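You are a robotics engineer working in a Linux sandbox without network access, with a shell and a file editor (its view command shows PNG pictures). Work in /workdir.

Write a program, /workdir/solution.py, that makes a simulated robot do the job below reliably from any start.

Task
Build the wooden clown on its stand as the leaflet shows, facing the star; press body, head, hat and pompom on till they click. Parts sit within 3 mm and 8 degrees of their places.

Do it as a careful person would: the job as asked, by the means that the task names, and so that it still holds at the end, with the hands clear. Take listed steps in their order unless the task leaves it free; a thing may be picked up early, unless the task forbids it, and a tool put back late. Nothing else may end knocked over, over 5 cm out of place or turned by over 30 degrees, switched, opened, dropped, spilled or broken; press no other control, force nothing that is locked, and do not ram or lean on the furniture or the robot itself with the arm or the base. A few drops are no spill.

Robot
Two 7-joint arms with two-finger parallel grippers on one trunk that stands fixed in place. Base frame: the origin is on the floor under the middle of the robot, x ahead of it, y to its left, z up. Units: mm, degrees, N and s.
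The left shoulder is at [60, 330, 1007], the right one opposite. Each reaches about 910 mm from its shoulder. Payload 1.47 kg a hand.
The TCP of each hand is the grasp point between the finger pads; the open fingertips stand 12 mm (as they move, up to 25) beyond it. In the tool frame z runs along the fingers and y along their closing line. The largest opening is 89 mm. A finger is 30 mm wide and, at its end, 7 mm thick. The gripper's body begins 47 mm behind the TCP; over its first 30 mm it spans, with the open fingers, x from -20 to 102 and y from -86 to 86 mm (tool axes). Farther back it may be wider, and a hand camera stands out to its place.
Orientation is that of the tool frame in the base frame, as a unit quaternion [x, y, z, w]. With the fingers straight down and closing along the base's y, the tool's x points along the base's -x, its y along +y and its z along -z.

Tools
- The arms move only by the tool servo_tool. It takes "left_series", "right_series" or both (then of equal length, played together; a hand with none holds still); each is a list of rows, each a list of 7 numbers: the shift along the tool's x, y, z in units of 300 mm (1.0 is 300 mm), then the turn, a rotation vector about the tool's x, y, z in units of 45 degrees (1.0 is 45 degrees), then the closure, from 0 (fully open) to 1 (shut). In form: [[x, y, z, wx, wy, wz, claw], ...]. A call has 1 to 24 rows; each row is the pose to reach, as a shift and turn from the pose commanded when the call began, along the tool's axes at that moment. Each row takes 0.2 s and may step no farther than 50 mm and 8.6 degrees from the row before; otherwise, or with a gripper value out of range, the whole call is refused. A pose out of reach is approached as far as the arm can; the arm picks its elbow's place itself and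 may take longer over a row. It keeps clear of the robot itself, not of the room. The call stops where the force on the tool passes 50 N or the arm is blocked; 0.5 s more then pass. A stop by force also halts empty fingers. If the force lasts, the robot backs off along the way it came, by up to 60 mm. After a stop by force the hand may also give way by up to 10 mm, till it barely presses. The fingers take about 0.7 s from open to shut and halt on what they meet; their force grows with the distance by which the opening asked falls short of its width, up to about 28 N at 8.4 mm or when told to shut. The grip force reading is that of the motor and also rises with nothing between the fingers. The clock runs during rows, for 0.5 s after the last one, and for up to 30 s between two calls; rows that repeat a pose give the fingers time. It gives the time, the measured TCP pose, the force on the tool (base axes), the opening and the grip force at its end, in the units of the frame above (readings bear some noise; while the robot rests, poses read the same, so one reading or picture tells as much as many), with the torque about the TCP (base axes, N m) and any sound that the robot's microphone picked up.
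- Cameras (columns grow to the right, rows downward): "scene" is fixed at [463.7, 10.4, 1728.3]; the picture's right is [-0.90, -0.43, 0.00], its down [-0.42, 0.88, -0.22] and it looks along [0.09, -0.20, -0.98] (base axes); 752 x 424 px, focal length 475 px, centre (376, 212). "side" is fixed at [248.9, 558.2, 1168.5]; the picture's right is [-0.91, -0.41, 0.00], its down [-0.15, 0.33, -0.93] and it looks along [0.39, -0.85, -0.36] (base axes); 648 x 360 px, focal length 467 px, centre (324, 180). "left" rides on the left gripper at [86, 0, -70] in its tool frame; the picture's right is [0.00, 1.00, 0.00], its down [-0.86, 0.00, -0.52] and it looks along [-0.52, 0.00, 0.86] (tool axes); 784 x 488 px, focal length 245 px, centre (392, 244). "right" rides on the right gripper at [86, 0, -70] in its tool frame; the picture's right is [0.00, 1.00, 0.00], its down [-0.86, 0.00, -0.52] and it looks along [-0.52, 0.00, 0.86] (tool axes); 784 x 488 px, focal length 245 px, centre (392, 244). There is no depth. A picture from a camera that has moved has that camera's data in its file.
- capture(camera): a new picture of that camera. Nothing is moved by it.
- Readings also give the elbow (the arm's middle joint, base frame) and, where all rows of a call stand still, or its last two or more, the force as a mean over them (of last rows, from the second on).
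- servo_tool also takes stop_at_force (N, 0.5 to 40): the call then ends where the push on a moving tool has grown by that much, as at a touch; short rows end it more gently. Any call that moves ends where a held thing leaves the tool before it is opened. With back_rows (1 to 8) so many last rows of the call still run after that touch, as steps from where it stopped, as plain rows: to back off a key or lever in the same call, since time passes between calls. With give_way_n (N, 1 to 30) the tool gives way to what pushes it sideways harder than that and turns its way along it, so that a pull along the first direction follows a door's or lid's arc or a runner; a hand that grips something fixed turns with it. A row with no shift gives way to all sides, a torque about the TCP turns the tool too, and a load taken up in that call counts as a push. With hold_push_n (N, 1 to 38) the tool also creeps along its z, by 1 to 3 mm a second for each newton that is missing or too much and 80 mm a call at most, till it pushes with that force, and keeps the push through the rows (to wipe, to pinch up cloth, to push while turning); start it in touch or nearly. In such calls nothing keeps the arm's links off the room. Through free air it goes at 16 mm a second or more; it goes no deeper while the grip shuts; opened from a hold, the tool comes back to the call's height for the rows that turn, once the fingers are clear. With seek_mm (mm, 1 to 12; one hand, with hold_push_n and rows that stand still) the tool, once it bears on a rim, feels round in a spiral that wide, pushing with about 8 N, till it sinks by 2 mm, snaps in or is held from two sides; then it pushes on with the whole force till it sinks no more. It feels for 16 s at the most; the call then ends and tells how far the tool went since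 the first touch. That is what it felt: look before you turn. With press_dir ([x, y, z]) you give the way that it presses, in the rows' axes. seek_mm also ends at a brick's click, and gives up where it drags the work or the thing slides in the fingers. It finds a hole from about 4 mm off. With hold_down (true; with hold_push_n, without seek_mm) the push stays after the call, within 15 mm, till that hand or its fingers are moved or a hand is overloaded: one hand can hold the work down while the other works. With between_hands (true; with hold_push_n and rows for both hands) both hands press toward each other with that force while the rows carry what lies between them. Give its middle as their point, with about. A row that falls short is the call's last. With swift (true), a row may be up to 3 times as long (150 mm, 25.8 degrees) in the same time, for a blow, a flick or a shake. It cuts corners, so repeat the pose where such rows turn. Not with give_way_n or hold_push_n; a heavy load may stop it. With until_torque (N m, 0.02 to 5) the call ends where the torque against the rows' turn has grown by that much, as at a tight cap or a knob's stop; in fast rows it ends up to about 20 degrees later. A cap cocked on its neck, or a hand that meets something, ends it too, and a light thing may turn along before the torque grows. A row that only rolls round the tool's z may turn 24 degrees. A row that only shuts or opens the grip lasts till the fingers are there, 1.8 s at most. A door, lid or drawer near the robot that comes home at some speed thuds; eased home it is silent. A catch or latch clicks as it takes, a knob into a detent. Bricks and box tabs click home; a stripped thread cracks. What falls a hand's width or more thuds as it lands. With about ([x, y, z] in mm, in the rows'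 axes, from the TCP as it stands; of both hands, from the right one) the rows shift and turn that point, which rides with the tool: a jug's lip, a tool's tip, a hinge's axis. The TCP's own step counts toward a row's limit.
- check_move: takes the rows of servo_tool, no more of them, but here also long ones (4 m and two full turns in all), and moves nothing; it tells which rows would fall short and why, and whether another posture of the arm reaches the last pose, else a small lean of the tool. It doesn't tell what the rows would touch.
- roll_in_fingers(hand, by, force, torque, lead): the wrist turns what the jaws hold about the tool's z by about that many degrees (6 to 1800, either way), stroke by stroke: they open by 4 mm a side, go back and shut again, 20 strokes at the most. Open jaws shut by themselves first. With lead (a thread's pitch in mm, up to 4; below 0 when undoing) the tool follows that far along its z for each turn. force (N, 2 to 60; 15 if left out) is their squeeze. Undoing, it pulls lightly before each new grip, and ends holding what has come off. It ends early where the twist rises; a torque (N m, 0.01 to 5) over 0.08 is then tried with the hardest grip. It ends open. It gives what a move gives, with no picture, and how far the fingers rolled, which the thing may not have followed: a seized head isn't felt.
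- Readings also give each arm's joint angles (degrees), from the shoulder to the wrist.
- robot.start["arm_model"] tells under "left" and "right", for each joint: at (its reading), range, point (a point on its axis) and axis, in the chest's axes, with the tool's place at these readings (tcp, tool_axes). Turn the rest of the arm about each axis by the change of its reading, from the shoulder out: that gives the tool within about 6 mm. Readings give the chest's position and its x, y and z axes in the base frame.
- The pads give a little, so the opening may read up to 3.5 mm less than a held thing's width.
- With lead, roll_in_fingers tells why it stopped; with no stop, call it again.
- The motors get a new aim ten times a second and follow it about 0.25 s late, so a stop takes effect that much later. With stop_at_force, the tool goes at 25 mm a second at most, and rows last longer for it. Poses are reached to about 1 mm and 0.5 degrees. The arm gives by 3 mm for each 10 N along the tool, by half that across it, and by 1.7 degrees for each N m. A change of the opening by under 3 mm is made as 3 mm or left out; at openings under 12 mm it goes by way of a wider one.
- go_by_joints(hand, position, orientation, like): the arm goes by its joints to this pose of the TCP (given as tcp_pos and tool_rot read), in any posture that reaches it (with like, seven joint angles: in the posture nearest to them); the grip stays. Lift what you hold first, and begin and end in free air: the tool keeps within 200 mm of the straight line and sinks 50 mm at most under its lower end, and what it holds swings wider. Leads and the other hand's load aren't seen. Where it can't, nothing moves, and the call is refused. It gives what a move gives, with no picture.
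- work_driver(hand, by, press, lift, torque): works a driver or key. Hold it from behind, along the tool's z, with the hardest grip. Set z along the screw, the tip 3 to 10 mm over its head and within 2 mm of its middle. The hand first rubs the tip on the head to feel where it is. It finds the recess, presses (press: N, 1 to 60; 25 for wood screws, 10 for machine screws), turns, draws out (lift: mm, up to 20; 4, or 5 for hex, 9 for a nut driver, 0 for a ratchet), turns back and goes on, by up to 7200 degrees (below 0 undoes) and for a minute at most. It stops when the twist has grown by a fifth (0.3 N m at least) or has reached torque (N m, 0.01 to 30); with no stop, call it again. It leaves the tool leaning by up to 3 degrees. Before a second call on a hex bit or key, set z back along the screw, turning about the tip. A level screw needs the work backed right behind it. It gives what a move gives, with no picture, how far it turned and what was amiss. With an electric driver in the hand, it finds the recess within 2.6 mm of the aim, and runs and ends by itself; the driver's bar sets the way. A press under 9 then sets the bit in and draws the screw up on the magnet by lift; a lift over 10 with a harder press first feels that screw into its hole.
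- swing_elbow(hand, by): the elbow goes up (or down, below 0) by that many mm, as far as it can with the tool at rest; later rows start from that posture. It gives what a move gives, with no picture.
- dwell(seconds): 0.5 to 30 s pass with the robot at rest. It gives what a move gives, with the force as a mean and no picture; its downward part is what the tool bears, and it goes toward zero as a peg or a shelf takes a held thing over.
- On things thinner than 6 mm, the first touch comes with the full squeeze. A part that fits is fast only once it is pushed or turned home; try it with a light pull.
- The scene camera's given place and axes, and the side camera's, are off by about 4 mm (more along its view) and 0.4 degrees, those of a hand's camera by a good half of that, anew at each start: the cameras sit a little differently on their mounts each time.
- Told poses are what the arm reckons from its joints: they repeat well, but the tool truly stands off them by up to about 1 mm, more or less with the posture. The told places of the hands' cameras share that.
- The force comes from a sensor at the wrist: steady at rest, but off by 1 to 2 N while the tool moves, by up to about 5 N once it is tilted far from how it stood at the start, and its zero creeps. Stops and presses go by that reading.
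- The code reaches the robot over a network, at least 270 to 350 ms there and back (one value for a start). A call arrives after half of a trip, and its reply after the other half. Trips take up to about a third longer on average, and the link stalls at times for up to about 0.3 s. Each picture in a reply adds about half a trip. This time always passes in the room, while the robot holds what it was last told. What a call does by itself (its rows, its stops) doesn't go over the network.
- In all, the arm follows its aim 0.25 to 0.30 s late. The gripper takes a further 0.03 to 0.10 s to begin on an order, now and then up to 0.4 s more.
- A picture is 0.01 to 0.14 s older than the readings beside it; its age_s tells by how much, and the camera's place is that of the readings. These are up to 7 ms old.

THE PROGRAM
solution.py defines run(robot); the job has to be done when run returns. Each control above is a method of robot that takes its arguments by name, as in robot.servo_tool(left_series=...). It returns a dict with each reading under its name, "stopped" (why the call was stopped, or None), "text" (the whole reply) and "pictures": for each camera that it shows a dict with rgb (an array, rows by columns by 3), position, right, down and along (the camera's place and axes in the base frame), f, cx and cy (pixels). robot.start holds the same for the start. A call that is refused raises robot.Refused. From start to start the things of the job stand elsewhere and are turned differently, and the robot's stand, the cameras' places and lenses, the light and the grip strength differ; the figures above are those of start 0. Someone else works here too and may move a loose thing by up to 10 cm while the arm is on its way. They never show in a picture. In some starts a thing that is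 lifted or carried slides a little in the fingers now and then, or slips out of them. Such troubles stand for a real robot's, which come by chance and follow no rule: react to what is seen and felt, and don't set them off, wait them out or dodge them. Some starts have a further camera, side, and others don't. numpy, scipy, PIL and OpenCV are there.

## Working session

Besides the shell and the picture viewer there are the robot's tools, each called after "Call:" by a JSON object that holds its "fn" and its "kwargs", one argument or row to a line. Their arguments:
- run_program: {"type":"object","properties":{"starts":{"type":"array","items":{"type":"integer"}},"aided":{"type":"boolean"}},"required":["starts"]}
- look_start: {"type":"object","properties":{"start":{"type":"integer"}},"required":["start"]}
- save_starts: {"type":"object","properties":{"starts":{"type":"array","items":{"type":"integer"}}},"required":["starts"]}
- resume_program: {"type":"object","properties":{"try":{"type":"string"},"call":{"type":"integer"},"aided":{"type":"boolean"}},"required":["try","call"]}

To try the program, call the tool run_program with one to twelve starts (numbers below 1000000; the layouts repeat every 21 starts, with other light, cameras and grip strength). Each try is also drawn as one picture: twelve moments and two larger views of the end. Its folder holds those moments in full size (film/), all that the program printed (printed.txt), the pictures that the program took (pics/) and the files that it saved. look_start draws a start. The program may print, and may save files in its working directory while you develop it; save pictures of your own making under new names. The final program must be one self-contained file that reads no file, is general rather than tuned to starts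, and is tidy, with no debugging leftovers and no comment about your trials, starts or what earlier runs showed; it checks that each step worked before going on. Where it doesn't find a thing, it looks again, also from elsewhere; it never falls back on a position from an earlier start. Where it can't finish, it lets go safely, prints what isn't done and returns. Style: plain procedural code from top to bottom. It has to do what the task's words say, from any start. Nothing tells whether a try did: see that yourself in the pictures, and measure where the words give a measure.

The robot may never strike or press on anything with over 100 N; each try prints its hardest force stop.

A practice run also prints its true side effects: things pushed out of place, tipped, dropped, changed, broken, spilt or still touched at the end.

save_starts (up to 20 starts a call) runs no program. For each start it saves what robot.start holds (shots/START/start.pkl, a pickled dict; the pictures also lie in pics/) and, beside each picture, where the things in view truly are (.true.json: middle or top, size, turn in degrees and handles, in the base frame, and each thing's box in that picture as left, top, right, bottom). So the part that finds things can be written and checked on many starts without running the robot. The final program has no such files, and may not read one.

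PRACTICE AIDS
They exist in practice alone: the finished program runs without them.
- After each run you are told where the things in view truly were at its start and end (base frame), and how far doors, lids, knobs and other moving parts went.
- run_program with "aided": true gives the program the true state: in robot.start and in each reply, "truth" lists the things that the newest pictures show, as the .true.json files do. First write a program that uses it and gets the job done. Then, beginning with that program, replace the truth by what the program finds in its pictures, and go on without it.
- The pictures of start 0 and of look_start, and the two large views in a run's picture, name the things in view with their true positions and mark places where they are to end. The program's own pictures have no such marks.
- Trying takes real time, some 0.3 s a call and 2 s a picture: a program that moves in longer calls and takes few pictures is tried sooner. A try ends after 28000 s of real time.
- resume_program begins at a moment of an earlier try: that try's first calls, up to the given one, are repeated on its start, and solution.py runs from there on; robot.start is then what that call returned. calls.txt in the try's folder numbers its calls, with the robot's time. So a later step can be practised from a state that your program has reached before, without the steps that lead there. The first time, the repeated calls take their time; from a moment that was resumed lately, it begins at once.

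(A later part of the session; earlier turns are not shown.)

```bash
cd /workdir && cat src/b_shapes3.py; cat src/b_shapes2.py | cut -c1-160; grep -l "found again stand" runs/*/log.txt | head -30
```

```text
def surface(pieces, spacing):
    """Points over the outside of some pieces, with their normals and the index of their piece."""
    rng = np.random.default_rng(0)
    found = []
    for index, piece in enumerate(pieces):
        faces = piece['faces']
        areas = length(np.cross(faces[:, 1] - faces[:, 0], faces[:, 2] - faces[:, 0])) / 2
        count = int(np.ceil(areas.sum() / spacing ** 2))
        face = np.searchsorted(np.cumsum(areas), (np.arange(count) + 0.5) / count * areas.sum())
        points = (rng.dirichlet([1, 1, 1], count)[:, :, None] * faces[face]).sum(1)
        normals = piece['normals'][face]
        outside = distance_to(pieces[:index] + pieces[index + 1:], points + 0.1 * normals) > 0
        found.append((points[outside], normals[outside], np.full(outside.sum(), index)))
    return [np.concatenate(column) for column in zip(*found)]


def distance_to(pieces, points):
    """How far points (... x 3) are from the nearest piece, at least; below zero inside."""
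    nearest = np.full(points.shape[:-1], np.inf, np.float32)
    flat = points.reshape(-1, 3).T.astype(np.float32)
    for piece in pieces:
        planes = piece['planes'].astype(np.float32)
        nearest = np.minimum(nearest, (planes[:, :3] @ flat + planes[:, 3:]).max(0).reshape(nearest.shape))
    return nearest


def thin_out(points, spacing):
    """The indices of one point in each cell of a grid."""
    cells = np.floor(points / spacing).astype(np.int64) @ [1, 1 << 20, 1 << 40]
    return np.unique(cells, return_index=True)[1]


def resting_turns(hull, centre):
    """Orientations in which a body with this hull and centre of mass comes to rest on a table."""
    rng = np.random.default_rng(0)
    downs = unit(rng.normal(size=(200, 3)))
    for spread in np.geomspace(0.1, 0.005, 30):
        tries = unit(downs[:, None] + spread * rng.normal(size=(1, 12, 3)) * (np.arange(12) > 0)[:, None])
        downs = tries[np.arange(len(downs)), (tries @ (hull - centre).T).max(2).argmin(1)]
    return swing_between(downs, -UP)


def build_models():
    for kind, pieces in part_pieces().items():
        points, normals, owner = surface(pieces, 0.8)
        core = [piece for piece in pieces if piece['colours'] and piece['rough'] < 0.5]
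        core += [lathe((WHITE,), CORES[kind])] if kind in CORES else []
        corners, skin = np.concatenate([piece['corners'] for piece in core]), surface(core, 0.8)[0]
        middle, hull = skin.mean(0), corners[ConvexHull(corners).vertices]
        probes, weights = [], []
        for index, piece in enumerate(pieces):
            own = np.random.default_rng(0).permutation(np.flatnonzero(owner == index))
            if len(own):
                chosen = own[thin_out(points[own] / (len(own) ** 0.33 * 0.8) + 0.5 * normals[own], 1)]
                probes += list(chosen)
                weights += [len(own) ** 0.6 / len(chosen)] * len(chosen)
        MODELS[kind] = dict(pieces=pieces, middle=middle, radius=length(corners - middle).max(), hull=hull,
                            core=core, points=skin[thin_out(skin, 2.2)], rests=resting_turns(hull, middle),
                            probes=points[probes], normals=normals[probes], weights=np.array(weights) / sum(weights),
                            colours=np.array([(*pieces[i]['colours'], DARK)[0] for i in owner[probes]]))
        if kind in SPINS:
            marks = np.flatnonzero([SPINS[kind][0] in pieces[i]['colours'] for i in owner])
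            marks = np.random.default_rng(0).permutation(marks)[:60]
            MODELS[kind].update(marks=points[marks], facings=normals[marks])
        MODELS[kind]['box'] = (corners.min(0) + corners.max(0)) / 2  # DEV


def fingertip(opening):
    """How far the fingertips stand beyond the TCP; they swing forward as they shut."""
    return np.sqrt(55 ** 2 - (np.asarray(opening) / 2 - 9) ** 2) - 30.04


def hand_pieces(opening):
    """The gripper in the tool frame: the pads first, then the rest of the fingers, body and camera."""
    opening = round(float(opening) * 2) / 2
    if ('hand', opening) not in MODELS:
        y, z = opening / 2, fingertip(opening)
        finger = [((-15.2, 15.2, y, y + 6.8, z), (-15.5, 15.5, y, y + 7.2, z - 38)),
                  ((-10, 10, y + 6, y + 13.5, z - 11), (-11, 11, y + 2, y + 17, z - 40)),
                  ((-13, 13, y + 1, y + 18, z - 38), (-13, 13, y + 6, y + 34, z - 62)),
                  ((-8, 8, y + 18, y + 42, z - 56), (-8, 8, 30, y + 36, -100)),
                  ((-13, 13, y + 4, y + 18, z - 48), (-13, 13, 12, 28, -76))]
        pieces = [solid((DARK,), block(HOLE, *ends)['corners'] * [1, side, 1]) for ends in finger for side in (1, -1)]
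        MODELS['hand', opening] = pieces + [
            block((WHITE,), (-19, 19, -42, 42, -47), (-38, 38, -52, 52, -110)),
            block((WHITE,), (-38, 38, -52, 52, -110), (-42, 42, -42, 42, -160)),
            block((DARK,), (-55, -25, -16, 16, -78), (-55, -25, -16, 16, -125)),
            block((DARK,), (72, 104, -16, 16, -62), (76, 116, -16, 16, -100)),
            block((DARK,), (76, 100, -7, 7, -88), (30, 52, -7, 7, -140))]
    return MODELS['hand', opening]
def part_pieces():
    """Every part has its origin where it is seated, z up and its front towards -y."""
    return dict(
        stand=[block((DARK,), (-55.7, 55.7, -41.7, 41.7, 0), (-55.7, 55.7, -41.7, 41.7, 13.8), 0.5),
               peg(3, 13.8, 73.1, (-15, 0, 0)), peg(3, 13.8, 73.1, (15, 0, 0)),
               lathe((YELLOW,), [(5.5, 13.8), (5.5, 14.1)], (0, -32.7, 0), rough=1.2),
               hole(2.7, (41.9, 28.1, 13.8), 0.5)],
        rack=[block((WOOD,), (-95, 95, -21.8, 21.8, 0), (-95, 95, -21.8, 21.8, 16))]
        + [hole(3.1, (x, 0, 16)) for x in RACK_HOLES[1:]],
        shoe=[lathe((RED,), [(9.8, 0), (10.3, 3), (10.4, 9), (9.2, 12.3)]),
              lathe((RED,), [(9.2, 0), (11.1, 2.4), (11.7, 5.1), (11.1, 7.8), (9.1, 10.3), (6.2, 12.1), (2.5, 13.1)],
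                    (0, -18.8, 0)),
              lathe((RED,), [(3, -2.9), (6.4, -1.8), (9.2, 0)], (0, -18.8, 0), rough=0.5),
              block((RED,), (-9.3, 9.3, -19, 0, 0.9), (-9.3, 9.3, -19, 0, 8.1)),
              hole(3.5, (0, 0, 12.3)), hole(3.5, (0, 0, 0))],
        frill=[lathe((WHITE, BLUE), [(4, 0), (13.2, 1.3), (13.2, 6.7), (4, 8)], rough=1.0),
               hole(3.2, (0, 0, 8), 4.0), hole(3.2, (0, 0, 0), 4.0)],
        bead=bands([(8.9, 0), (11.1, 3.2), (12.3, 6.8), (12.8, 10.1), (12.8, 13.7), (12.3, 17),
                    (11.1, 20.6), (8.9, 23.8)], range(8)) + [hole(3.6, (0, 0, z)) for z in (0, 23.8)],
        body=[lathe((BLUE,), [(23.4, 0), (27.7, 3), (29.1, 10), (29.3, 18), (28.5, 29), (25.8, 39), (24.6, 39.9)],
                    depth=0.64, boxy=2.6),
              lathe((BLUE,), [(8.4, 39.9), (8.4, 52.8)]), peg(4, 52.8, 74.9)]
        + [ball((YELLOW,), 3.6, (0, y, z), rough=0.7) for y, z in ((-19.5, 11), (-19, 22), (-17.5, 33))]
        + [hole(3.4, (x, 0, 0)) for x in (-15, 15)] + [hole(3.1, (x, 0, 39.9)) for x in (-19, 19)],
        arm=[ball((YELLOW,), 7.8, (0, 0, 8)),
             lathe((YELLOW,), [(5.3, 5), (6.4, 12), (7.2, 20), (5.9, 30.1)], (0, 0, 8), 'x'),
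             lathe((WHITE,), [(6.7, 30.1), (6.7, 32.8)], (0, 0, 8), 'x', rough=0.45),
             ball((WHITE,), 5.4, (39, 0, 8), 1.3, axis='x'), ball((WHITE,), 2.1, (37.1, 0, 14.5)),
             peg(3, 1, -9.1)],
        ruff=[lathe((WHITE, BLUE), [(4, 0), (26.5, 1.2), (26.5, 6.8), (4, 8)], rough=1.0),
              hole(4.3, (0, 0, 8), 4.0), hole(4.3, (0, 0, 0), 4.0)],
        head=[lathe((WHITE,), [(12.3, 0), (16.1, 3), (19.9, 7.5), (22.4, 13), (23.3, 18), (23.3, 22), (22.5, 26),
                               (20.5, 31), (16.9, 36), (11.8, 39.9)]),
              ball((RED,), 4.4, (0, -24.4, 16.8), weight=2.0), peg(2.9, 39.9, 58.7), hole(4.5, (0, 0, 0)),
              cheek(-49.6), cheek(49.6)],
        hair=[lathe((RED,), [(23.1, 0), (26.3, 2), (26.7, 5), (26.1, 7.5), (4, 7.9)], rough=1.2),
              hole(3.4, (0, 0, 8), 5.0), hole(3.4, (0, 0, 0), 5.0)],
        hat=bands([(14.5, 0), (14.6, 3), (14.5, 7.6), (12.2, 12.4), (10.2, 16.7), (7.8, 21.4), (5.6, 25.9)],
                  (0, 2, 3, 4, 5, 6)) + [peg(2.5, 25.9, 32.3), hole(3.1, (0, 0, 0))],
        pompom=[lathe((WHITE, DARK), [(4.9, 0), (6.9, 2), (7.9, 4)], rough=0.3), hole(2.5, (0, 0, 0)),
                lathe((WHITE, DARK), [(7.9, 4), (9.2, 7.5), (8.5, 12), (6.2, 15), (2, 17.2)], rough=0.6)],
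        balloon=[lathe((GREEN,), [(3, 82), (7.4, 86.6), (11.5, 93.6), (13.4, 100.6), (12.4, 107.6), (8.6, 113),
                                  (3, 115.4)]),
                 peg(2.4, 82, 0)])
runs/014_start12/log.txt
runs/015_start4/log.txt
runs/017_start17/log.txt
runs/019_start42/log.txt
runs/020_start44/log.txt
runs/024_start101/log.txt
runs/024_start105/log.txt
runs/026_start102/log.txt
runs/027_start102/log.txt
runs/028_start102/log.txt
runs/030_start129/log.txt
runs/030_start130/log.txt
```

```bash
cd /workdir && cat src/f_plan.py
```

```text
# ---------------------------------------------------------------- planning grips

TIP_SPOTS = ((0, 5.2), (0, 3.8), (11.2, 3.5), (-11.2, 3.5))    # on the pad: off its middle, and back from its tip
DEEP_SPOTS = ((0, 12), (0, 6), (8, 7), (-8, 7))
PINCHES = dict(     # where the pads meet a part, its width there, their closing line, an axis it may turn about, a cost
    shoe=[((0, 0, 6.5), 20.8, 0, None, 0), ((0, -9.4, 5.2), 23.0, 0, None, 0), ((0, -18.8, 5.2), 23.0, 0, None, 0.5),
          ((0, -10, 5.2), 40.9, 1, None, 2.5)],
    frill=[((0, 0, 6.5), 25.8, 0, None, 0)],
    bead=[((0, 0, 12), 25.6, 0, None, 0)],
    body=[((0, 0, 18), 58.4, 0, None, 0), ((0, 0, 18), 37.6, 1, None, 0)],
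    arm=[((3, 0, 8), 15.0, 1, 0, 1.5), ((18, 0, 8), 14.2, 1, 0, 0), ((28, 0, 8), 13.6, 1, 0, 0),
         ((19.1, 0, 8), 53.8, 0, None, 1.5)],
    ruff=[((0, 0, 6.5), 53.0, 0, None, 0)],
    head=[((0, 0, 20), 46.4, 0, 2, 0)],
    hair=[((0, 0, 6.5), 44.0, 0, None, 0)],
    hat=[((0, 0, 6.5), 29.0, 0, None, 0)],
    pompom=[((0, 0, 6.5), 17.0, 0, None, 0)],
    balloon=[((0, 0, 101), 26.7, 0, None, 0), ((0, 0, 64), 4.9, 0, None, 0), ((0, 0, 45), 4.9, 0, None, 0)])
PLAY = 8.0             # by so much the fingers open wider than a part, at least
BACK_OFF = 45.0        # from so far back along the fingers a hand comes in
HOVER = 14.0           # so high over its peg a part is lined up
LIFT = 35.0            # so high a part is raised before it is carried off
REGRIP_COST = 7.0


def grips_for(part):
    """Ways to hold a part: the tool's poses in the part's frame, the widths held, and a cost for slight holds."""
    kind, up = part['kind'], part['pose'][2, :3]
    spots = np.array(DEEP_SPOTS if kind in ('bead', 'body', 'head', 'balloon') else TIP_SPOTS, float)
    pitches = np.arange(0, 360, 15.0)
    found = []
    for middle, width, closing, axis, toll in PINCHES[kind]:
        lines = np.eye(3)[[closing]]
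        if axis is not None:
            level = unit(np.cross(np.eye(3)[axis], up + 1e-3))
            lines = from_vector(np.arange(0, 180, 15.0)[:, None] * np.eye(3)[axis]) @ level
        down = np.eye(3)[2 if axis is None else axis] * -1
        axes = np.stack([np.cross(lines, down), lines, np.tile(down, (len(lines), 1))], -1)
        axes = (axes[:, None, None] @ turn('YZ', pitches[:, None], np.array([0, 180]))).reshape(-1, 3, 3)
        held = frame(np.c_[-spots[:, 0], 0 * spots[:, 0], spots[:, 1] - fingertip(width)])
        tools = (frame(middle, axes[:, None]) @ held).reshape(-1, 4, 4)
        slight = np.tile(4 / np.minimum(15 - np.abs(spots[:, 0]), spots[:, 1]), len(axes))
        if kind == 'arm':
            pin = apply(invert(tools), MODELS[kind]['marks'])
            slight += 2 * ((np.abs(pin[..., 0]) < 17) & (pin[..., 2] < fingertip(width) + 2)).mean(1)
        fits = hand_gap(tools, width + 4, MODELS[kind]['points'][::2], 2) > 0.8
        found.append((tools[fits], np.full(fits.sum(), width), slight[fits] + toll))
    return [np.concatenate(column) for column in zip(*found)]


def odd_grips(part, count=1000):
    """Like grips_for, for a part that is hard to get at: any way from above in which the pads squeeze it squarely."""
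    model = MODELS[part['kind']]
    points = model['points'][thin_out(model['points'], 2 + model['radius'] / 20)]
    tilts, lying = RNG.uniform(0, 75, count), apply(part['pose'], points)
    rolls = RNG.choice([0, 180], count) + RNG.uniform(-90, 90, count) * np.minimum(1, 12 / (tilts + 1))
    axes = aim(RNG.uniform(-90, 90, count), tilts, rolls)
    tips = lying[RNG.integers(len(points), size=(2, count))].mean(0)
    tips += (axes @ RNG.uniform((-14, 0, 0), (14, 0, 12), (count, 3))[..., None])[..., 0]
    tips[:, 2] = np.maximum(tips[:, 2], lying[:, 2].min() + 2 + np.abs(axes[:, 2, :2]) @ (15.5, 22))
    tips, axes = apply(invert(part['pose']), tips), part['pose'][:3, :3].T @ axes
    local = apply(invert(frame(tips, axes)), points)
    margins = np.minimum(15 - np.abs(local[..., 0]), -local[..., 2])
    across = np.where((margins > 0) & (local[..., 2] > -38), local[..., 1], np.nan)
    across[:, 0] = np.where(np.isnan(across).all(1), 0, across[:, 0])
    sides = np.nanmin(across, 1), np.nanmax(across, 1)
    touching = [np.abs(across - side[:, None]) < 0.7 for side in sides]
    first, second = ((local * touch[..., None]).sum(1) / touch.sum(1)[:, None] for touch in touching)
    margins = np.minimum(*[np.where(touch, margins, 0).max(1) for touch in touching])
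    widths = np.ceil((sides[1] - sides[0]) / 2) * 2
    skews = angle_between(second - first, (0, 1, 0))
    good = (margins > 3) & (skews < 22) & (widths > 3) & (widths < 70)
    tips, axes, widths = (tips + axes[:, :, 1] * (sides[0] + sides[1])[:, None] / 2)[good], axes[good], widths[good]
    tools = backed(frame(tips, axes), fingertip(widths)[:, None])
    fits = np.zeros(len(tools), bool)
    for width in np.unique(widths):
        fits[widths == width] = hand_gap(tools[widths == width], width + 4, points, 2) > 0.8
    slight = 2 + (4 / np.maximum(margins, 1) + skews / 10)[good] + length(tips - model['middle']) / 15
    return tools[fits], widths[fits], slight[fits]


def flip(kind):
    """Turns a two-sided ring over, in its own frame."""
    return frame(2 * MODELS[kind]['middle'][2] * UP, turn('X', 180))


def alike_poses(kind, pose):
    """All the poses in which a part fills the same place."""
    if kind not in ROUND:
        return pose[None]
    up = pose[2, :3]
    spins = frame(rotation=turn('Z', np.arange(0, 360, 15.0) + (heading(up) + 90 if abs(up[2]) < 0.9 else 0)))
    return pose @ (np.r_[spins, spins @ flip(kind)] if kind in TWO_SIDED and up[2] < 0.7 else spins)


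def rate(hand, tools, widths, obstacles, rise, alone=False):
    """What it costs a hand to hold something at each tool pose, to back off and to rise; and its postures."""
    costs, postures = np.full(len(tools), np.inf), np.zeros((len(tools), 7))
    wrists = backed(tools, 250)[:, :3, 3]
    near = np.flatnonzero((length(wrists - ARMS[hand]['pivots'][1]) < 740) & (room_gap(wrists) > 55))
    smear = np.concatenate([obstacles - drop * UP for drop in np.linspace(0, rise, int(rise / 5) + 2)])
    smear = np.concatenate([obstacles, smear[thin_out(smear, 3)]])
    smear = smear[smear[:, 2] > ROOM['top']]
    for width in np.unique(widths[near]):
        live = near[widths[near] == width]
        for opening in (width, width + PLAY):
            corners = np.concatenate([piece['corners'] for piece in hand_pieces(opening)])
            live = live[room_gap(apply(tools[live], corners[:16])).min(1) > 1]
            live = live[room_gap(apply(tools[live], corners[16:])).min(1) > 3]
        if not len(live):
            continue
        joints, reached = inverse(hand, tools[live])
        live, joints = live[reached], joints[reached]
        gaps = np.full(len(live), 12.0)
        for opening in (width + PLAY, width):
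            gaps = np.minimum(gaps, hand_gap(tools[live], opening, smear, 12))
            live, joints, gaps = live[gaps > 1], joints[gaps > 1], gaps[gaps > 1]
        if not len(live):
            continue
        fine = hand_gap(backed(tools[live], BACK_OFF / 2), width + PLAY, obstacles, 12) > 1
        effort, room = 0, 60
        for poses in (tools[live], backed(tools[live], BACK_OFF), shifted(tools[live], rise * UP)):
            moved, reached = inverse(hand, poses, joints, 9)
            fine &= reached & (np.abs(moved - joints).max(1) < 40)
            effort = np.maximum(effort, strain(moved))
            room = np.minimum(room, arm_gaps(hand, moved, obstacles, None if alone else ARMS[OTHER[hand]]['parked']))
        sight = angle_between(tools[live, :3, :3] @ (-1, 0, 1), -UP)
        cost = (4 * effort + 3 * np.maximum(0, 1 - gaps / 8) ** 2 + 3 * np.maximum(0, 1 - room / 40) ** 2
                + 0.5 * (sight / 45) ** 2)
        costs[live], postures[live] = np.where(fine & (room > 8), cost, np.inf), joints
    return costs, postures


def rate_places(hand, places, grips, widths, obstacles, rise, load=None):
    """For rows of alike part poses and some grips: the least costs, with their part poses and postures.

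    It costs more if the points of a load can't be brought in along the fingers.
    """
    tools = places[:, None] @ grips[None, :, None]
    shape, tools = tools.shape[:3], tools.reshape(-1, 4, 4)
    costs, postures = rate(hand, tools, np.broadcast_to(widths[:, None], shape).ravel(), obstacles, rise)
    live = np.isfinite(costs)
    if load is not None and live.any():
        swept = load - tools[live, None, None, :3, 2] * np.arange(10, 61, 10)[:, None, None]
        costs[live] += 6 * (KDTree(obstacles).query(swept, distance_upper_bound=6)[0].min((1, 2)) < 6)
    costs = costs.reshape(shape)
    row, grip, best = np.arange(len(places))[:, None], np.arange(len(grips)), costs.argmin(2)
    return costs.min(2), places[row, best], postures.reshape(shape + (7,))[row, grip, best]


def seats_of(kind):
    return [frame(seat[:3], turn('Z', seat[3])) for seat in STEPS[kind]['seats']]


def holder_of(part):
    return next((hand for hand in HANDS if ARMS[hand]['load'] is part), None)


def obstacles_besides(part):
    return np.concatenate([points_of([thing for thing in standing_things() if thing is not part]), ROOM['clutter']])


def rate_seats(hand, part, seats, grips, widths):
    """Like rate_places, for the best of some seats.  A ring is let go just over its seat, or higher up at a cost."""
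    kind, obstacles, entry = part['kind'], obstacles_besides(part), STEPS[part['kind']]['entry']
    costs, places, postures = np.full(len(grips), np.inf), np.zeros((len(grips), 4, 4)), np.zeros((len(grips), 7))
    stick = seats[0][:3, 3] + np.arange(entry + HOVER, 125, 6)[:, None] * UP if kind == 'balloon' else None
    lowest, highest = 3 * (kind in TWO_SIDED), 22 if kind == 'shoe' else (entry - 7) * (kind in LOOSE)
    for drop in [drop for drop in (lowest, lowest + 6, 13, 22, 33) if drop <= highest]:
        toll = np.sqrt((drop - lowest) / 4) * (1 if kind in ROUND else 2.5)
        open_ = np.flatnonzero(costs > toll + 1)
        rows = np.concatenate([alike_poses(kind, shifted(seat, drop * UP)) for seat in seats])[None]
        rated = rate_places(hand, rows, grips[open_], widths[open_], obstacles, entry - drop + HOVER, stick)
        cost, place, posture = (column[0] for column in rated)
        better = cost + toll < costs[open_]
        chosen = open_[better]
        costs[chosen], places[chosen], postures[chosen] = cost[better] + toll, place[better], posture[better]
    return costs, places, postures


def free_spots(part, count):
    """Roomy spots on the table, within easy reach."""
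    spots = np.mgrid[ROOM['front'] + 65:730:12, ROOM['wall'] + 110:170:12].reshape(2, -1).T
    taken = obstacles_besides(part)
    room = length(spots[:, None] - taken[thin_out(taken * [1, 1, 0], 6), :2]).min(1) - MODELS[part['kind']]['radius']
    worth = np.where(room > 8, np.minimum(room, 50) - length(spots - (600, -90)) / 12, -np.inf)
    found = []
    while len(found) < count and np.isfinite(worth.max()):
        found.append(np.r_[spots[worth.argmax()], 0])
        worth[length(spots - found[-1][:2]) < 90] = -np.inf
    return found


def resting_places(part):
    """Rows of alike poses in which a part may be set down, what each costs, and the row in which it comes to rest.

    The hat may also be let go leaning on its brim, from where it drops upright.
    """
    kind = part['kind']
    rests, others = [np.eye(3)] * (kind not in ('arm', 'balloon')), MODELS[kind]['rests']
    while len(others) and len(rests) < 4:
        close = angle_between(others[:, None, 2], others[:, 2]) < 25
        common = close.sum(1).argmax()
        if all(angle_between(others[common, 2], rest[2]) > 40 for rest in rests) and not (
                kind in ROUND and any(abs(others[common, 2, 2] - rest[2, 2]) < 0.3 for rest in rests)):
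            rests.append(others[common])
        others = others[~close[common]]
    rows, costs, ends, leans = [], [], [], (25, 35) * (kind == 'hat')
    for spot in free_spots(part, 3):
        upright = len(rows)
        for rest, lean in [(rest, 0) for rest in rests] + [(turn('X', lean), lean) for lean in leans]:
            flat = abs(rest[2, 2]) > 0.95
            for yaw in [0] if flat and kind in ROUND else range(0, 360, 30):
                ends.append(upright if lean else len(rows))
                rows.append(alike_poses(kind, set_on_table(kind, turn('Z', yaw) @ rest, spot, 5 * (lean > 0))))
                costs.append(0.0 if flat else 2.0 + lean / 5)
    widest = max(map(len, rows), default=1)
    rows = np.array([np.resize(row, (widest, 4, 4)) for row in rows]).reshape(-1, widest, 4, 4)
    return rows, np.array(costs), np.array(ends, int)


def rate_meetings(grips, widths):
    """For each pair of grips what it costs that both hands hold the part at once."""
    gaps = np.full((len(grips), len(grips)), -1.0)
    apart = angle_between(grips[:, None, :3, 2], grips[:, :3, 2])
    for width in np.unique(widths):
        for i in np.flatnonzero(widths == width):
            others = np.flatnonzero(apart[i] > 80)
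            points = hand_points(width + PLAY)
            points = apply(grips[i], points[(points[:, 2] > -12) | (np.arange(len(points)) % 4 == 0)])
            for other in np.unique(widths[others]):
                same = others[widths[others] == other]
                gaps[i, same] = hand_gap(grips[same], other + PLAY, points, 10)
    gaps = np.minimum(gaps, gaps.T)
    return np.where(gaps > 2.5, 4 * np.maximum(0, 1 - gaps / 9) ** 2 + ((apart - 150) / 60) ** 2, np.inf)


def first_holds(part, obstacles):
    """Grips, their widths, their costs as later grips, and for each hand their rating as the first grip."""
    grips, widths, slight = grips_for(part)
    hand = holder_of(part)
    if hand:
        grips, widths = np.r_[[invert(ARMS[hand]['grip'])], grips], np.r_[ARMS[hand]['width'], widths]
        costs = np.r_[0, np.full(len(slight), np.inf)]
        return grips, widths, np.r_[np.inf, slight], {hand: [costs], OTHER[hand]: [costs + np.inf]}
    plain, rounds = len(grips), 12 + 4 * min(part.get('setbacks', 0), 4)
    picks = rate_picks(part, alike_poses(part['kind'], part['pose']), grips, widths, slight, obstacles)
    if min(picks[hand][0].min() for hand in HANDS) > 6:
        odd = [np.concatenate(column) for column in zip(*[odd_grips(part) for _ in range(rounds)])]
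        more = rate_picks(part, part['pose'][None], *odd, obstacles)
        grips, widths, slight = map(np.concatenate, zip((grips, widths, slight), odd))
        picks = {hand: list(map(np.concatenate, zip(picks[hand], more[hand]))) for hand in HANDS}
    slight[plain:] = np.inf
    return grips, widths, slight, picks


def pick_cost(part, obstacles=None):
    picks = first_holds(part, obstacles_besides(part) if obstacles is None else obstacles)[3]
    return min(rating[0].min() for rating in picks.values())


def rate_picks(part, poses, grips, widths, slight, obstacles):
    """For each hand, how well some grips lift a part from where it lies.  After misses, chance has a say."""
    picks = {}
    for hand in HANDS:
        rated = rate_places(hand, poses[None], grips, widths, obstacles, LIFT)
        costs, places, postures = (column[0] for column in rated)
        picks[hand] = [costs + slight + part.get('misses', 0) * RNG.random(len(grips)), places, postures]
    return picks


def plan_moves(part, seats, shun_hold=False):
    """The cheapest way that takes a part to a seat, by way of other grips if need be, up to where it is let go.

    A move names an action ('pick', 'pass', 'set down' or 'mount'), the hand, the grip with its
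    width and, except for passing, the part's pose and the arm's posture.  If there is no way, the
    part is at most picked up.  A hold that is shunned is changed before the part is mounted.
    """
    grips, widths, slight, picks = first_holds(part, obstacles_besides(part))
    index = np.flatnonzero(np.isfinite(np.minimum(*[picks[hand][0] for hand in HANDS])))
    if not len(index):
        return []
    for regrip in (False, True):
        if regrip:
            spare = RNG.permutation(np.flatnonzero(np.isfinite(slight)))[:900]
            ranks = [picks[hand][0] for hand in HANDS] + [np.full(len(grips), np.inf) for hand in HANDS]
            for hand, rank in zip(HANDS, ranks[2:]):
                rank[spare] = rate_seats(hand, part, seats, grips[spare], widths[spare])[0] + slight[spare]
            best = [np.argsort(rank + 1.5 * RNG.random(len(rank)))[:min(50, np.isfinite(rank).sum())] for rank in ranks]
            index = np.unique(np.concatenate(best + [spare[:50]]))
        mounts = {hand: rate_seats(hand, part, seats, grips[index], widths[index]) for hand in HANDS}
        if shun_hold:
            mounts[holder_of(part)][0][0] = np.inf
        ways = {hand: mounts[hand][0][None] for hand in HANDS}
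        if regrip:
            places, tolls, ends = resting_places(part)
            rests = {hand: rate_places(hand, places, grips[index], widths[index], obstacles_besides(part), LIFT)
                     for hand in HANDS}
            meetings = rate_meetings(grips[index], widths[index])
            for _ in range(3):
                onward = {hand: ways[hand].min(0) + slight[index] + REGRIP_COST for hand in HANDS}
                from_rest = tolls + np.minimum(*[(rests[hand][0] + onward[hand]).min(1) for hand in HANDS])[ends]
                ways = {hand: np.r_[mounts[hand][0][None], meetings.T + onward[OTHER[hand]][:, None],
                                    rests[hand][0] + from_rest[:, None]] for hand in HANDS}
        totals = np.array([picks[hand][0][index] + ways[hand].min(0) for hand in HANDS])
        if totals.min() < REGRIP_COST + 3 * (not holder_of(part)):
            break
    if not np.isfinite(totals.min()):
        hand = min(HANDS, key=lambda hand: picks[hand][0].min())
        return [] if holder_of(part) else [move_of('pick', hand, grips, widths, picks[hand], picks[hand][0].argmin())]
    side, i = np.unravel_index(totals.argmin(), totals.shape)
    hand = HANDS[side]
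    log('plan', part['kind'], hand, 'total %.1f' % totals.min(), 'first %.1f' % picks[hand][0][index[i]], 'grips', len(grips), len(index))  # DEV
    moves = [] if holder_of(part) else [move_of('pick', hand, grips, widths, picks[hand], index[i])]
    while 0 < ways[hand][:, i].argmin() <= len(index):
        hand, i = OTHER[hand], ways[hand][:, i].argmin() - 1
        moves.append(dict(action='pass', hand=hand, grip=grips[index[i]], width=widths[index[i]]))
    row = ways[hand][:, i].argmin() - 1 - len(index)
    action, rated = ('mount', mounts[hand]) if row < 0 else ('set down', [column[row] for column in rests[hand]])
    return moves + [move_of(action, hand, grips[index], widths[index], rated, i)]


def move_of(action, hand, grips, widths, rated, i):
    return dict(action=action, hand=hand, grip=grips[i], width=widths[i], place=rated[1][i], posture=rated[2][i])


def plan_aside(part):
    """Moves that take a part out of the way in good time, if the growing clown would hem it in."""
    kind, kinds = part['kind'], list(STEPS)
    earlier = kinds[:kinds.index(kind)]
    clown = [dict(kind=each, pose=the('stand')['pose'] @ seat) for each in earlier + ['arm'] * (kind == 'arm')
             for seat in seats_of(each)]
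    coming = points_of(clown + [thing for thing in known_things(part) if thing['kind'] not in earlier])
    coming = np.concatenate([coming, ROOM['clutter']])
    limit = pick_cost(part, coming) - REGRIP_COST
    if limit < 0:
        return []
    obstacles, choices = obstacles_besides(part), []
    grips, widths, _, picks = first_holds(part, obstacles)
    spots = [spot for spot in free_spots(part, 5) if length(spot[:2] - the('stand')['pose'][:2, 3]) > 120]
    axes = turn('Z', np.arange(0, 360, 20.0)) @ part['pose'][:3, :3]
    for hand in HANDS:
        index = np.argsort(picks[hand][0])[:min(40, (picks[hand][0] < limit).sum())]
        for spot in spots if len(index) else []:
            places = set_on_table(kind, axes, spot)[None]
            rated = [column[0] for column in rate_places(hand, places, grips[index], widths[index], obstacles, LIFT)]
            totals = picks[hand][0][index] + rated[0]
            i = totals.argmin()
            choices.append((totals[i], [move_of('pick', hand, grips, widths, picks[hand], index[i]),
                                        move_of('set down', hand, grips[index], widths[index], rated, i)]))
    cost, moves = min(choices, key=lambda choice: choice[0], default=(np.inf, []))
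    log('aside', kind, 'limit %.1f cost %.1f' % (limit, cost))  # DEV
    if np.isfinite(cost):
        return moves
    return [move for move in plan_shove(part, coming) if move['frees'] or np.isinf(limit)] if limit > 3 else []


def poking_axes(count, spread):
    """Tool axes that lean at random within some spread of azimuths, and the corners of the shut pads turned by them."""
    rolls = RNG.choice(4, count) * 90 + RNG.normal(0, 5, count)
    axes = aim(RNG.uniform(-spread, spread, count), RNG.uniform(0, 65, count), rolls)
    return axes, np.concatenate([piece['corners'] for piece in hand_pieces(0)[:2]]) @ np.swapaxes(axes, 1, 2)


def shoving_tools(own, way, count=1500):
    """Poses of the shut fingers for moving a part (its points) some way: behind it, or on it if it is low.

    Also gives how far each is behind the part, and a cost for narrow or glancing pushes.
    """
    middle, bottom, across = own.mean(0), own[:, 2].min(), np.cross(UP, way)
    crest = own[(own[:, 2] - 0.1 * length((own - middle)[:, :2]) ** 2).argmax()]
    axes, corners = poking_axes(count, 110)
    on_top = RNG.random(count) < 0.5 * (crest[2] - bottom < 18)
    behind, aside = RNG.uniform((5, -12), (25, 12), (count, 2)).T * ~on_top
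    rear = middle + np.c_[-behind - ((middle - own) @ way).max(), aside] @ [way, across]
    rear[:, 2] = bottom
    lowest = corners[..., 2:] < corners[..., 2:].min(1, keepdims=True) + 1.5
    tools = frame(np.where(on_top[:, None], crest, rear) + 3 * UP - (corners * lowest).sum(1) / lowest.sum(1), axes)
    costs = np.where(on_top, 3, 5 * (1 - np.abs(axes[:, :, 0] @ across)) + np.abs(aside) / 6)
    return tools, behind, np.where(on_top | (axes[:, :, 2] @ way > -0.5), costs + RNG.random(count), np.inf)


def best_stroke(own, obstacles, tools, slight, paths, on_top):
    """Of some strokes at a part (its points), each from a pose by a row of shifts, the one that a hand makes best."""
    shut, moves = np.zeros(len(tools)), []
    for hand in HANDS:
        costs, postures = rate(hand, tools, shut, np.r_[obstacles, own], 0)
        costs += slight
        for shifts in np.swapaxes(paths, 0, 1):
            live = np.isfinite(costs)
            costs[live] += rate(hand, shifted(tools, shifts)[live], shut[live], obstacles, 0)[0] / paths.shape[1]
        i = costs.argmin()
        moves.append(dict(action='shove', cost=costs[i], hand=hand, tool=tools[i], posture=postures[i], path=paths[i],
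                          on_top=on_top[i]))
    return min(moves, key=lambda move: move['cost'])


def plan_shove(part, coming):
    """The best shove, as a list of one move or none, that frees a hemmed-in part of some coming obstacles."""
    model, start, own = MODELS[part['kind']], part['pose'], points_of([part])
    obstacles, strokes, choices = obstacles_besides(part), np.arange(0, 76, 5.0), []
    near = obstacles[length(obstacles - centre_of(part)) < model['radius'] + 90]
    for way in turn('Z', np.arange(0, 360, 30.0) + heading(the('stand')['pose'][:3, 0]))[:, :, 0]:
        passed = shifted(start, strokes[:, None] * way)
        gaps = distance_to(model['core'], apply(invert(passed), near)).min(1, initial=20)
        ends = own[::10] + strokes[:, None, None] * way
        free = (gaps > min(gaps[0], 2) - 2) & (edge_gap(ends).min(1) > min(25, edge_gap(own).min() - 1))
        stroke = strokes[np.minimum.accumulate(free & (ends[..., 0].min(1) > ROOM['front'] + 45))].max(initial=0)
        if stroke < 25:
            continue
        tools, behind, slight = shoving_tools(own, way)
        paths = np.outer(stroke + np.maximum(0, behind - 8), (0.25, 0.5, 0.75, 1))[..., None] * way
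        move = best_stroke(own, obstacles, tools, slight, paths, behind == 0)
        if np.isfinite(move['cost']):
            pushed = dict(part, pose=shifted(start, stroke * way))
            cost, apart = pick_cost(pushed, coming), length(centre_of(pushed) - centre_of(the('stand')))
            move.update(cost=move['cost'] + 2 * min(15, cost) - apart / 8, frees=np.isfinite(cost))
            choices.append(move)
            log('shove', heading(way).round(), stroke, move['hand'], 'on top' * int(move['on_top']), 'cost %.1f' % move['cost'])  # DEV
    return sorted(choices, key=lambda move: move['cost'])[:1]


def plan_swivel(shoe, place, count=4000):
    """A stroke that pushes the toe of a placed shoe round its peg towards its place, clear of the other shoe."""
    side, toe, own = np.sign(shoe['seat'][0, 3]), MODELS['shoe']['pieces'][1], points_of([shoe])
    spin = side * ((side * misfit('shoe', shoe['pose'], place)[3] + 90) % 360 - 90)
    if 'goal' in DEV: spin = spin - side * DEV['goal']; place = place @ frame(rotation=turn('Z', side * DEV.pop('goal')))  # DEV
    obstacles = np.r_[obstacles_besides(shoe), own[length((own - place[:3, 3])[:, :2]) < 11]]
    for swing in np.clip(spin, (-60, -30), (60, 30)):
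        poses = place @ frame(rotation=turn('Z', spin - np.linspace(0, swing, 5)))
        toes, rim = apply(poses, toe['middle'][None])[:, 0], apply(poses[0], toe['corners'])
        slants, dips = RNG.uniform((abs(swing) / 2 - 60, 0), (60 - abs(swing) / 2, 25), (count, 2)).T
        normals = turn('ZY', heading(toes[-1] - toes[0]) + slants, dips)[:, :, 0]
        axes, corners = poking_axes(count, 180)
        tips = corners[np.arange(count), (corners * normals[:, None]).sum(2).argmax(1)]
        leads = unit(normals * [1, 1, 0])
        tools = frame(rim[(normals @ rim.T).argmin(1)] - tips - 7 * leads, axes)
        paths = 8.5 * leads[:, None] + toes - toes[0]        # a little past the touch, for the play on the peg
        move = best_stroke(own, obstacles, tools, (slants / 30) ** 2 + dips / 20, paths, np.zeros(count, bool))
        log('plan swivel', 'spin %.0f' % spin, swing, move['hand'], 'cost %.1f' % move['cost'], move['tool'][:3, 2], move['tool'][:3, 1], move['path'][0], move['path'][-1])  # DEV
        if np.isfinite(move['cost']):
            return dict(move, place=poses[-1], whole=swing == spin)
    raise Setback('no hand gets at the shoe in its place')


def plan_touch(part, grips, widths, slight, goal):
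    """The best of some grips for taking a placed part where it is, and moving it a little to a goal."""
    lying, obstacles = alike_poses(part['kind'], part['pose'])[None], obstacles_besides(part)
    change, choices = goal @ invert(part['pose']), []
    for hand in HANDS:
        rated = [column[0] for column in rate_places(hand, lying, grips, widths, obstacles, 0)]
        costs = rated[0] + slight + part.get('misses', 0) * RNG.random(len(grips))
        live = np.flatnonzero(np.isfinite(costs))
        costs[live] += rate(hand, change @ rated[1][live] @ grips[live], widths[live], obstacles, 0)[0]
        choices.append((costs.min(), move_of('pick', hand, grips, widths, rated, costs.argmin())))
    cost, move = min(choices, key=lambda choice: choice[0])
    log('plan touch', part['kind'], move['hand'], 'cost %.1f' % cost, 'tilt %.0f' % angle_between((move['place'] @ move['grip'])[:3, 2], -UP))  # DEV
    if not np.isfinite(cost):
        raise Setback('no hand gets at the %s in its place' % part['kind'])
    return move


def pressing_grips(kind):
    """Grips of the peg on top of a part in which the lowest edges of the fingertips bear on the part."""
    height, width = CLICKING[kind]
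    azimuths, tilts, rolls = np.array(np.meshgrid(np.arange(0, 1 if kind in ROUND else 360, 15.0),
                                                  np.arange(10, 51, 10.0), (0.0, 180.0))).reshape(3, -1)
    corners = np.c_[np.where(rolls == 0, -14, 14), 0 * rolls, 0 * rolls + fingertip(width)]
    grips = frame((height + 1.2) * UP, aim(azimuths, tilts, rolls)) @ frame(-corners)
    return grips, np.full(len(grips), width), tilts / 15
```

```bash
cd /workdir && cat src/b_shapes.py | sed -n 1,63p; for r in 014_start12 015_start4 017_start17 019_start42 020_start44 024_start101 024_start105 030_start129 030_start130; do echo $r $(grep -n "found again stand" runs/$r/log.txt | head -2 | cut -c1-120) " nSEAT before:" $(awk '/found again stand/{exit} /SEAT/{n++} END{print n+0}' runs/$r/log.txt); done; grep "candidate stand" runs/032_start1/log.txt | tail -20
```

```text
# ---------------------------------------------------------------- shapes

TABLE, WHITE, DARK, RED, BLUE, YELLOW, WOOD, GREEN = range(8)
HOLE = ()
MODELS = {}
RACK_HOLES = (82, 10, -75)       # along the rack; the balloon comes in the first
# What is firm in the pleated and the fuzzy parts, as (radius, height) rings.
CORES = dict(frill=[(12.9, 0), (12.9, 8)], ruff=[(26.5, 0), (26.5, 8)], hair=[(22, 0), (22, 8)],
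             pompom=[(4.8, 0), (8.5, 5.3), (8.4, 8), (6.7, 13), (2.5, 15.8)])
SPINS = dict(arm=(WOOD, frame(8 * UP, turn('Y', 90))),      # nearly round parts: the colour of the marks that show
             head=(RED, frame()))                           # how they are turned, and a frame with z along their axis


def solid(colours, corners, weight=1.0, rough=0.25):
    """A convex piece of a model.  Its outline, true to about rough mm, counts in a fit with some weight."""
    corners = np.asarray(corners, float)
    hull = ConvexHull(corners)
    middle = (corners.min(0) + corners.max(0)) / 2
    return dict(colours=colours, corners=corners, weight=weight, rough=rough, faces=corners[hull.simplices],
                normals=hull.equations[:, :3], planes=np.unique(hull.equations.round(5), axis=0),
                middle=middle, radius=length(corners - middle).max())


def lathe(colours, rings, at=(0, 0, 0), axis='z', weight=1.0, rough=0.25, depth=1.0, boxy=2.0):
    """A turned piece from (radius, height) rings; depth and boxy flatten and square its section."""
    count = 32 if colours and WOOD not in colours else 16
    angles = np.arange(count) * 2 * np.pi / count
    section = np.stack([np.cos(angles), np.sin(angles)], 1)
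    section = np.sign(section) * np.abs(section) ** (2 / boxy) * [1, depth]
    corners = np.concatenate([np.c_[section * r, np.full(count, z)] for r, z in rings])
    order = {'z': [0, 1, 2], 'x': [2, 0, 1], 'y': [1, 2, 0]}[axis]
    return solid(colours, corners[:, order] + at, weight, rough)


def ball(colours, radius, at, stretch=1.0, **looks):
    angles = np.radians(np.linspace(-80, 80, 7))
    return lathe(colours, [(radius * np.cos(a), stretch * radius * np.sin(a)) for a in angles], at, **looks)


def peg(radius, low, high, at=(0, 0, 0)):
    """A wooden pin with a chamfered end at high."""
    chamfer = np.sign(high - low)
    return lathe((WOOD,), [(radius, low), (radius, high - chamfer), (radius - 1, high)], at, weight=2.0)


def hole(radius, at, weight=2.0):
    return lathe(HOLE, [(radius, -0.15), (radius, 0.15)], at, weight=weight)


def cheek(azimuth):
    disc = lathe((RED,), [(3, -22.4), (2.6, -23.3)], (0, 0, 15.2), 'y')['corners']
    return solid((RED,), disc @ turn('Z', azimuth), 0.0, 0.7)


def block(colours, low, high, weight=1.0):
    """A piece between two rectangles, each given as (x0, x1, y0, y1, z)."""
    return solid(colours, [(x, y, s[4]) for s in (low, high) for x in s[:2] for y in s[2:4]], weight)


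def bands(rings, cuts):
    """Blue and yellow stripes that meet at some of the rings."""
    return [lathe(((BLUE,), (YELLOW,))[i % 2], rings[low:high + 1], weight=0.7)
            for i, (low, high) in enumerate(zip(cuts, cuts[1:]))]
014_start12 1587:[1933|223] found again stand [ 702.2 -141.8 750.1] score 0.85 <err [ 0.3 0.4 -0.4] tilt 0/0 yaw -0> 1675:[2026|231] found again stand [ 701.5 -140.7 750.1] score 0.81 <err [-0.4 1.4 -0.4] tilt 0/0 yaw -0>  nSEAT before: 18
015_start4 420:[437|74] found again stand [601.4 -30.5 750. ] score 1.15 <err [-0.5 -0.6 -0.5] tilt 0/0 yaw 0>  nSEAT before: 5
017_start17 281:[339|103] found again stand [704.7 -46.7 750.1] score 1.41 <err [-0.2 -0.6 -0.4] tilt 0/0 yaw 0>  nSEAT before: 0
019_start42 687:[627|127] found again stand [ 658.2 -174.8 750.1] score 1.03 <err [ 0.3 0.2 -0.4] tilt 0/0 yaw -0>  nSEAT before: 6
020_start44 1624:[1710|286] found again stand [ 677.6 -123.5 750. ] score 0.92 <err [-0.3 -0.4 -0.5] tilt 0/0 yaw -1>  nSEAT before: 14
024_start101 264:[325|125] found again stand [707.4 -57.4 750.1] score 1.59  nSEAT before: 0
024_start105 776:[753|148] found again stand [ 659.4 -173.7 750.1] score 0.96  nSEAT before: 7
030_start129 174:[174|46] found again stand [709.1 -65.5 750.1] score 1.45  nSEAT before: 0
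030_start130 850:[926|187] found again stand [ 696.9 -105.9 750.1] score 0.81  nSEAT before: 9
[1067|137]   candidate stand [ 687.  -343.7  750.1] tilt 0 score 0.45 support 0.27
[1067|137]   candidate stand [ 686.9 -343.7  750.1] tilt 0 score 0.45 support 0.27
[1067|137]   candidate stand [ 647.2 -324.4  750.2] tilt 0 score 0.43 support 0.28
[1085|139]   candidate stand [ 669.6 -353.   750.1] tilt 0 score 0.61 support 0.32
[1085|139]   candidate stand [ 686.8 -343.8  750.1] tilt 0 score 0.74 support 0.50
[1085|139]   candidate stand [ 686.8 -343.8  750.1] tilt 0 score 0.74 support 0.50
[1085|139]   candidate stand [ 704.  -357.3  750.1] tilt 0 score 0.37 support 0.16
[1153|143]   candidate stand [ 686.9 -343.6  750. ] tilt 0 score 0.73 support 0.44
[1153|143]   candidate stand [ 686.9 -343.5  750.1] tilt 0 score 0.72 support 0.44
[1153|143]   candidate stand [ 686.9 -343.6  750. ] tilt 0 score 0.72 support 0.44
[1153|143]   candidate stand [696.7 322.  750.1] tilt 0 score 0.37 support 0.24
[1169|145]   candidate stand [ 686.2 -343.8  750. ] tilt 0 score 0.75 support 0.48
[1169|145]   candidate stand [ 686.2 -343.9  750.1] tilt 0 score 0.75 support 0.48
[1169|145]   candidate stand [ 686.2 -343.8  750. ] tilt 0 score 0.75 support 0.48
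[1169|145]   candidate stand [ 676.9 -364.7  750.1] tilt 0 score 0.40 support 0.16
[1169|145]   candidate stand [ 680.  -360.6  750.1] tilt 0 score 0.30 support 0.13
[1169|145]   candidate stand [ 692.8 -343.7  750.1] tilt 0 score 0.24 support 0.14
[1239|149]   candidate stand [ 688.6 -348.5  750.1] tilt 0 score 0.47 support 0.20
[1239|149]   candidate stand [ 688.4 -360.7  750.1] tilt 0 score 0.30 support 0.14
[1239|149]   candidate stand [ 704.6 -365.5  750.2] tilt 0 score 0.26 support 0.14
```

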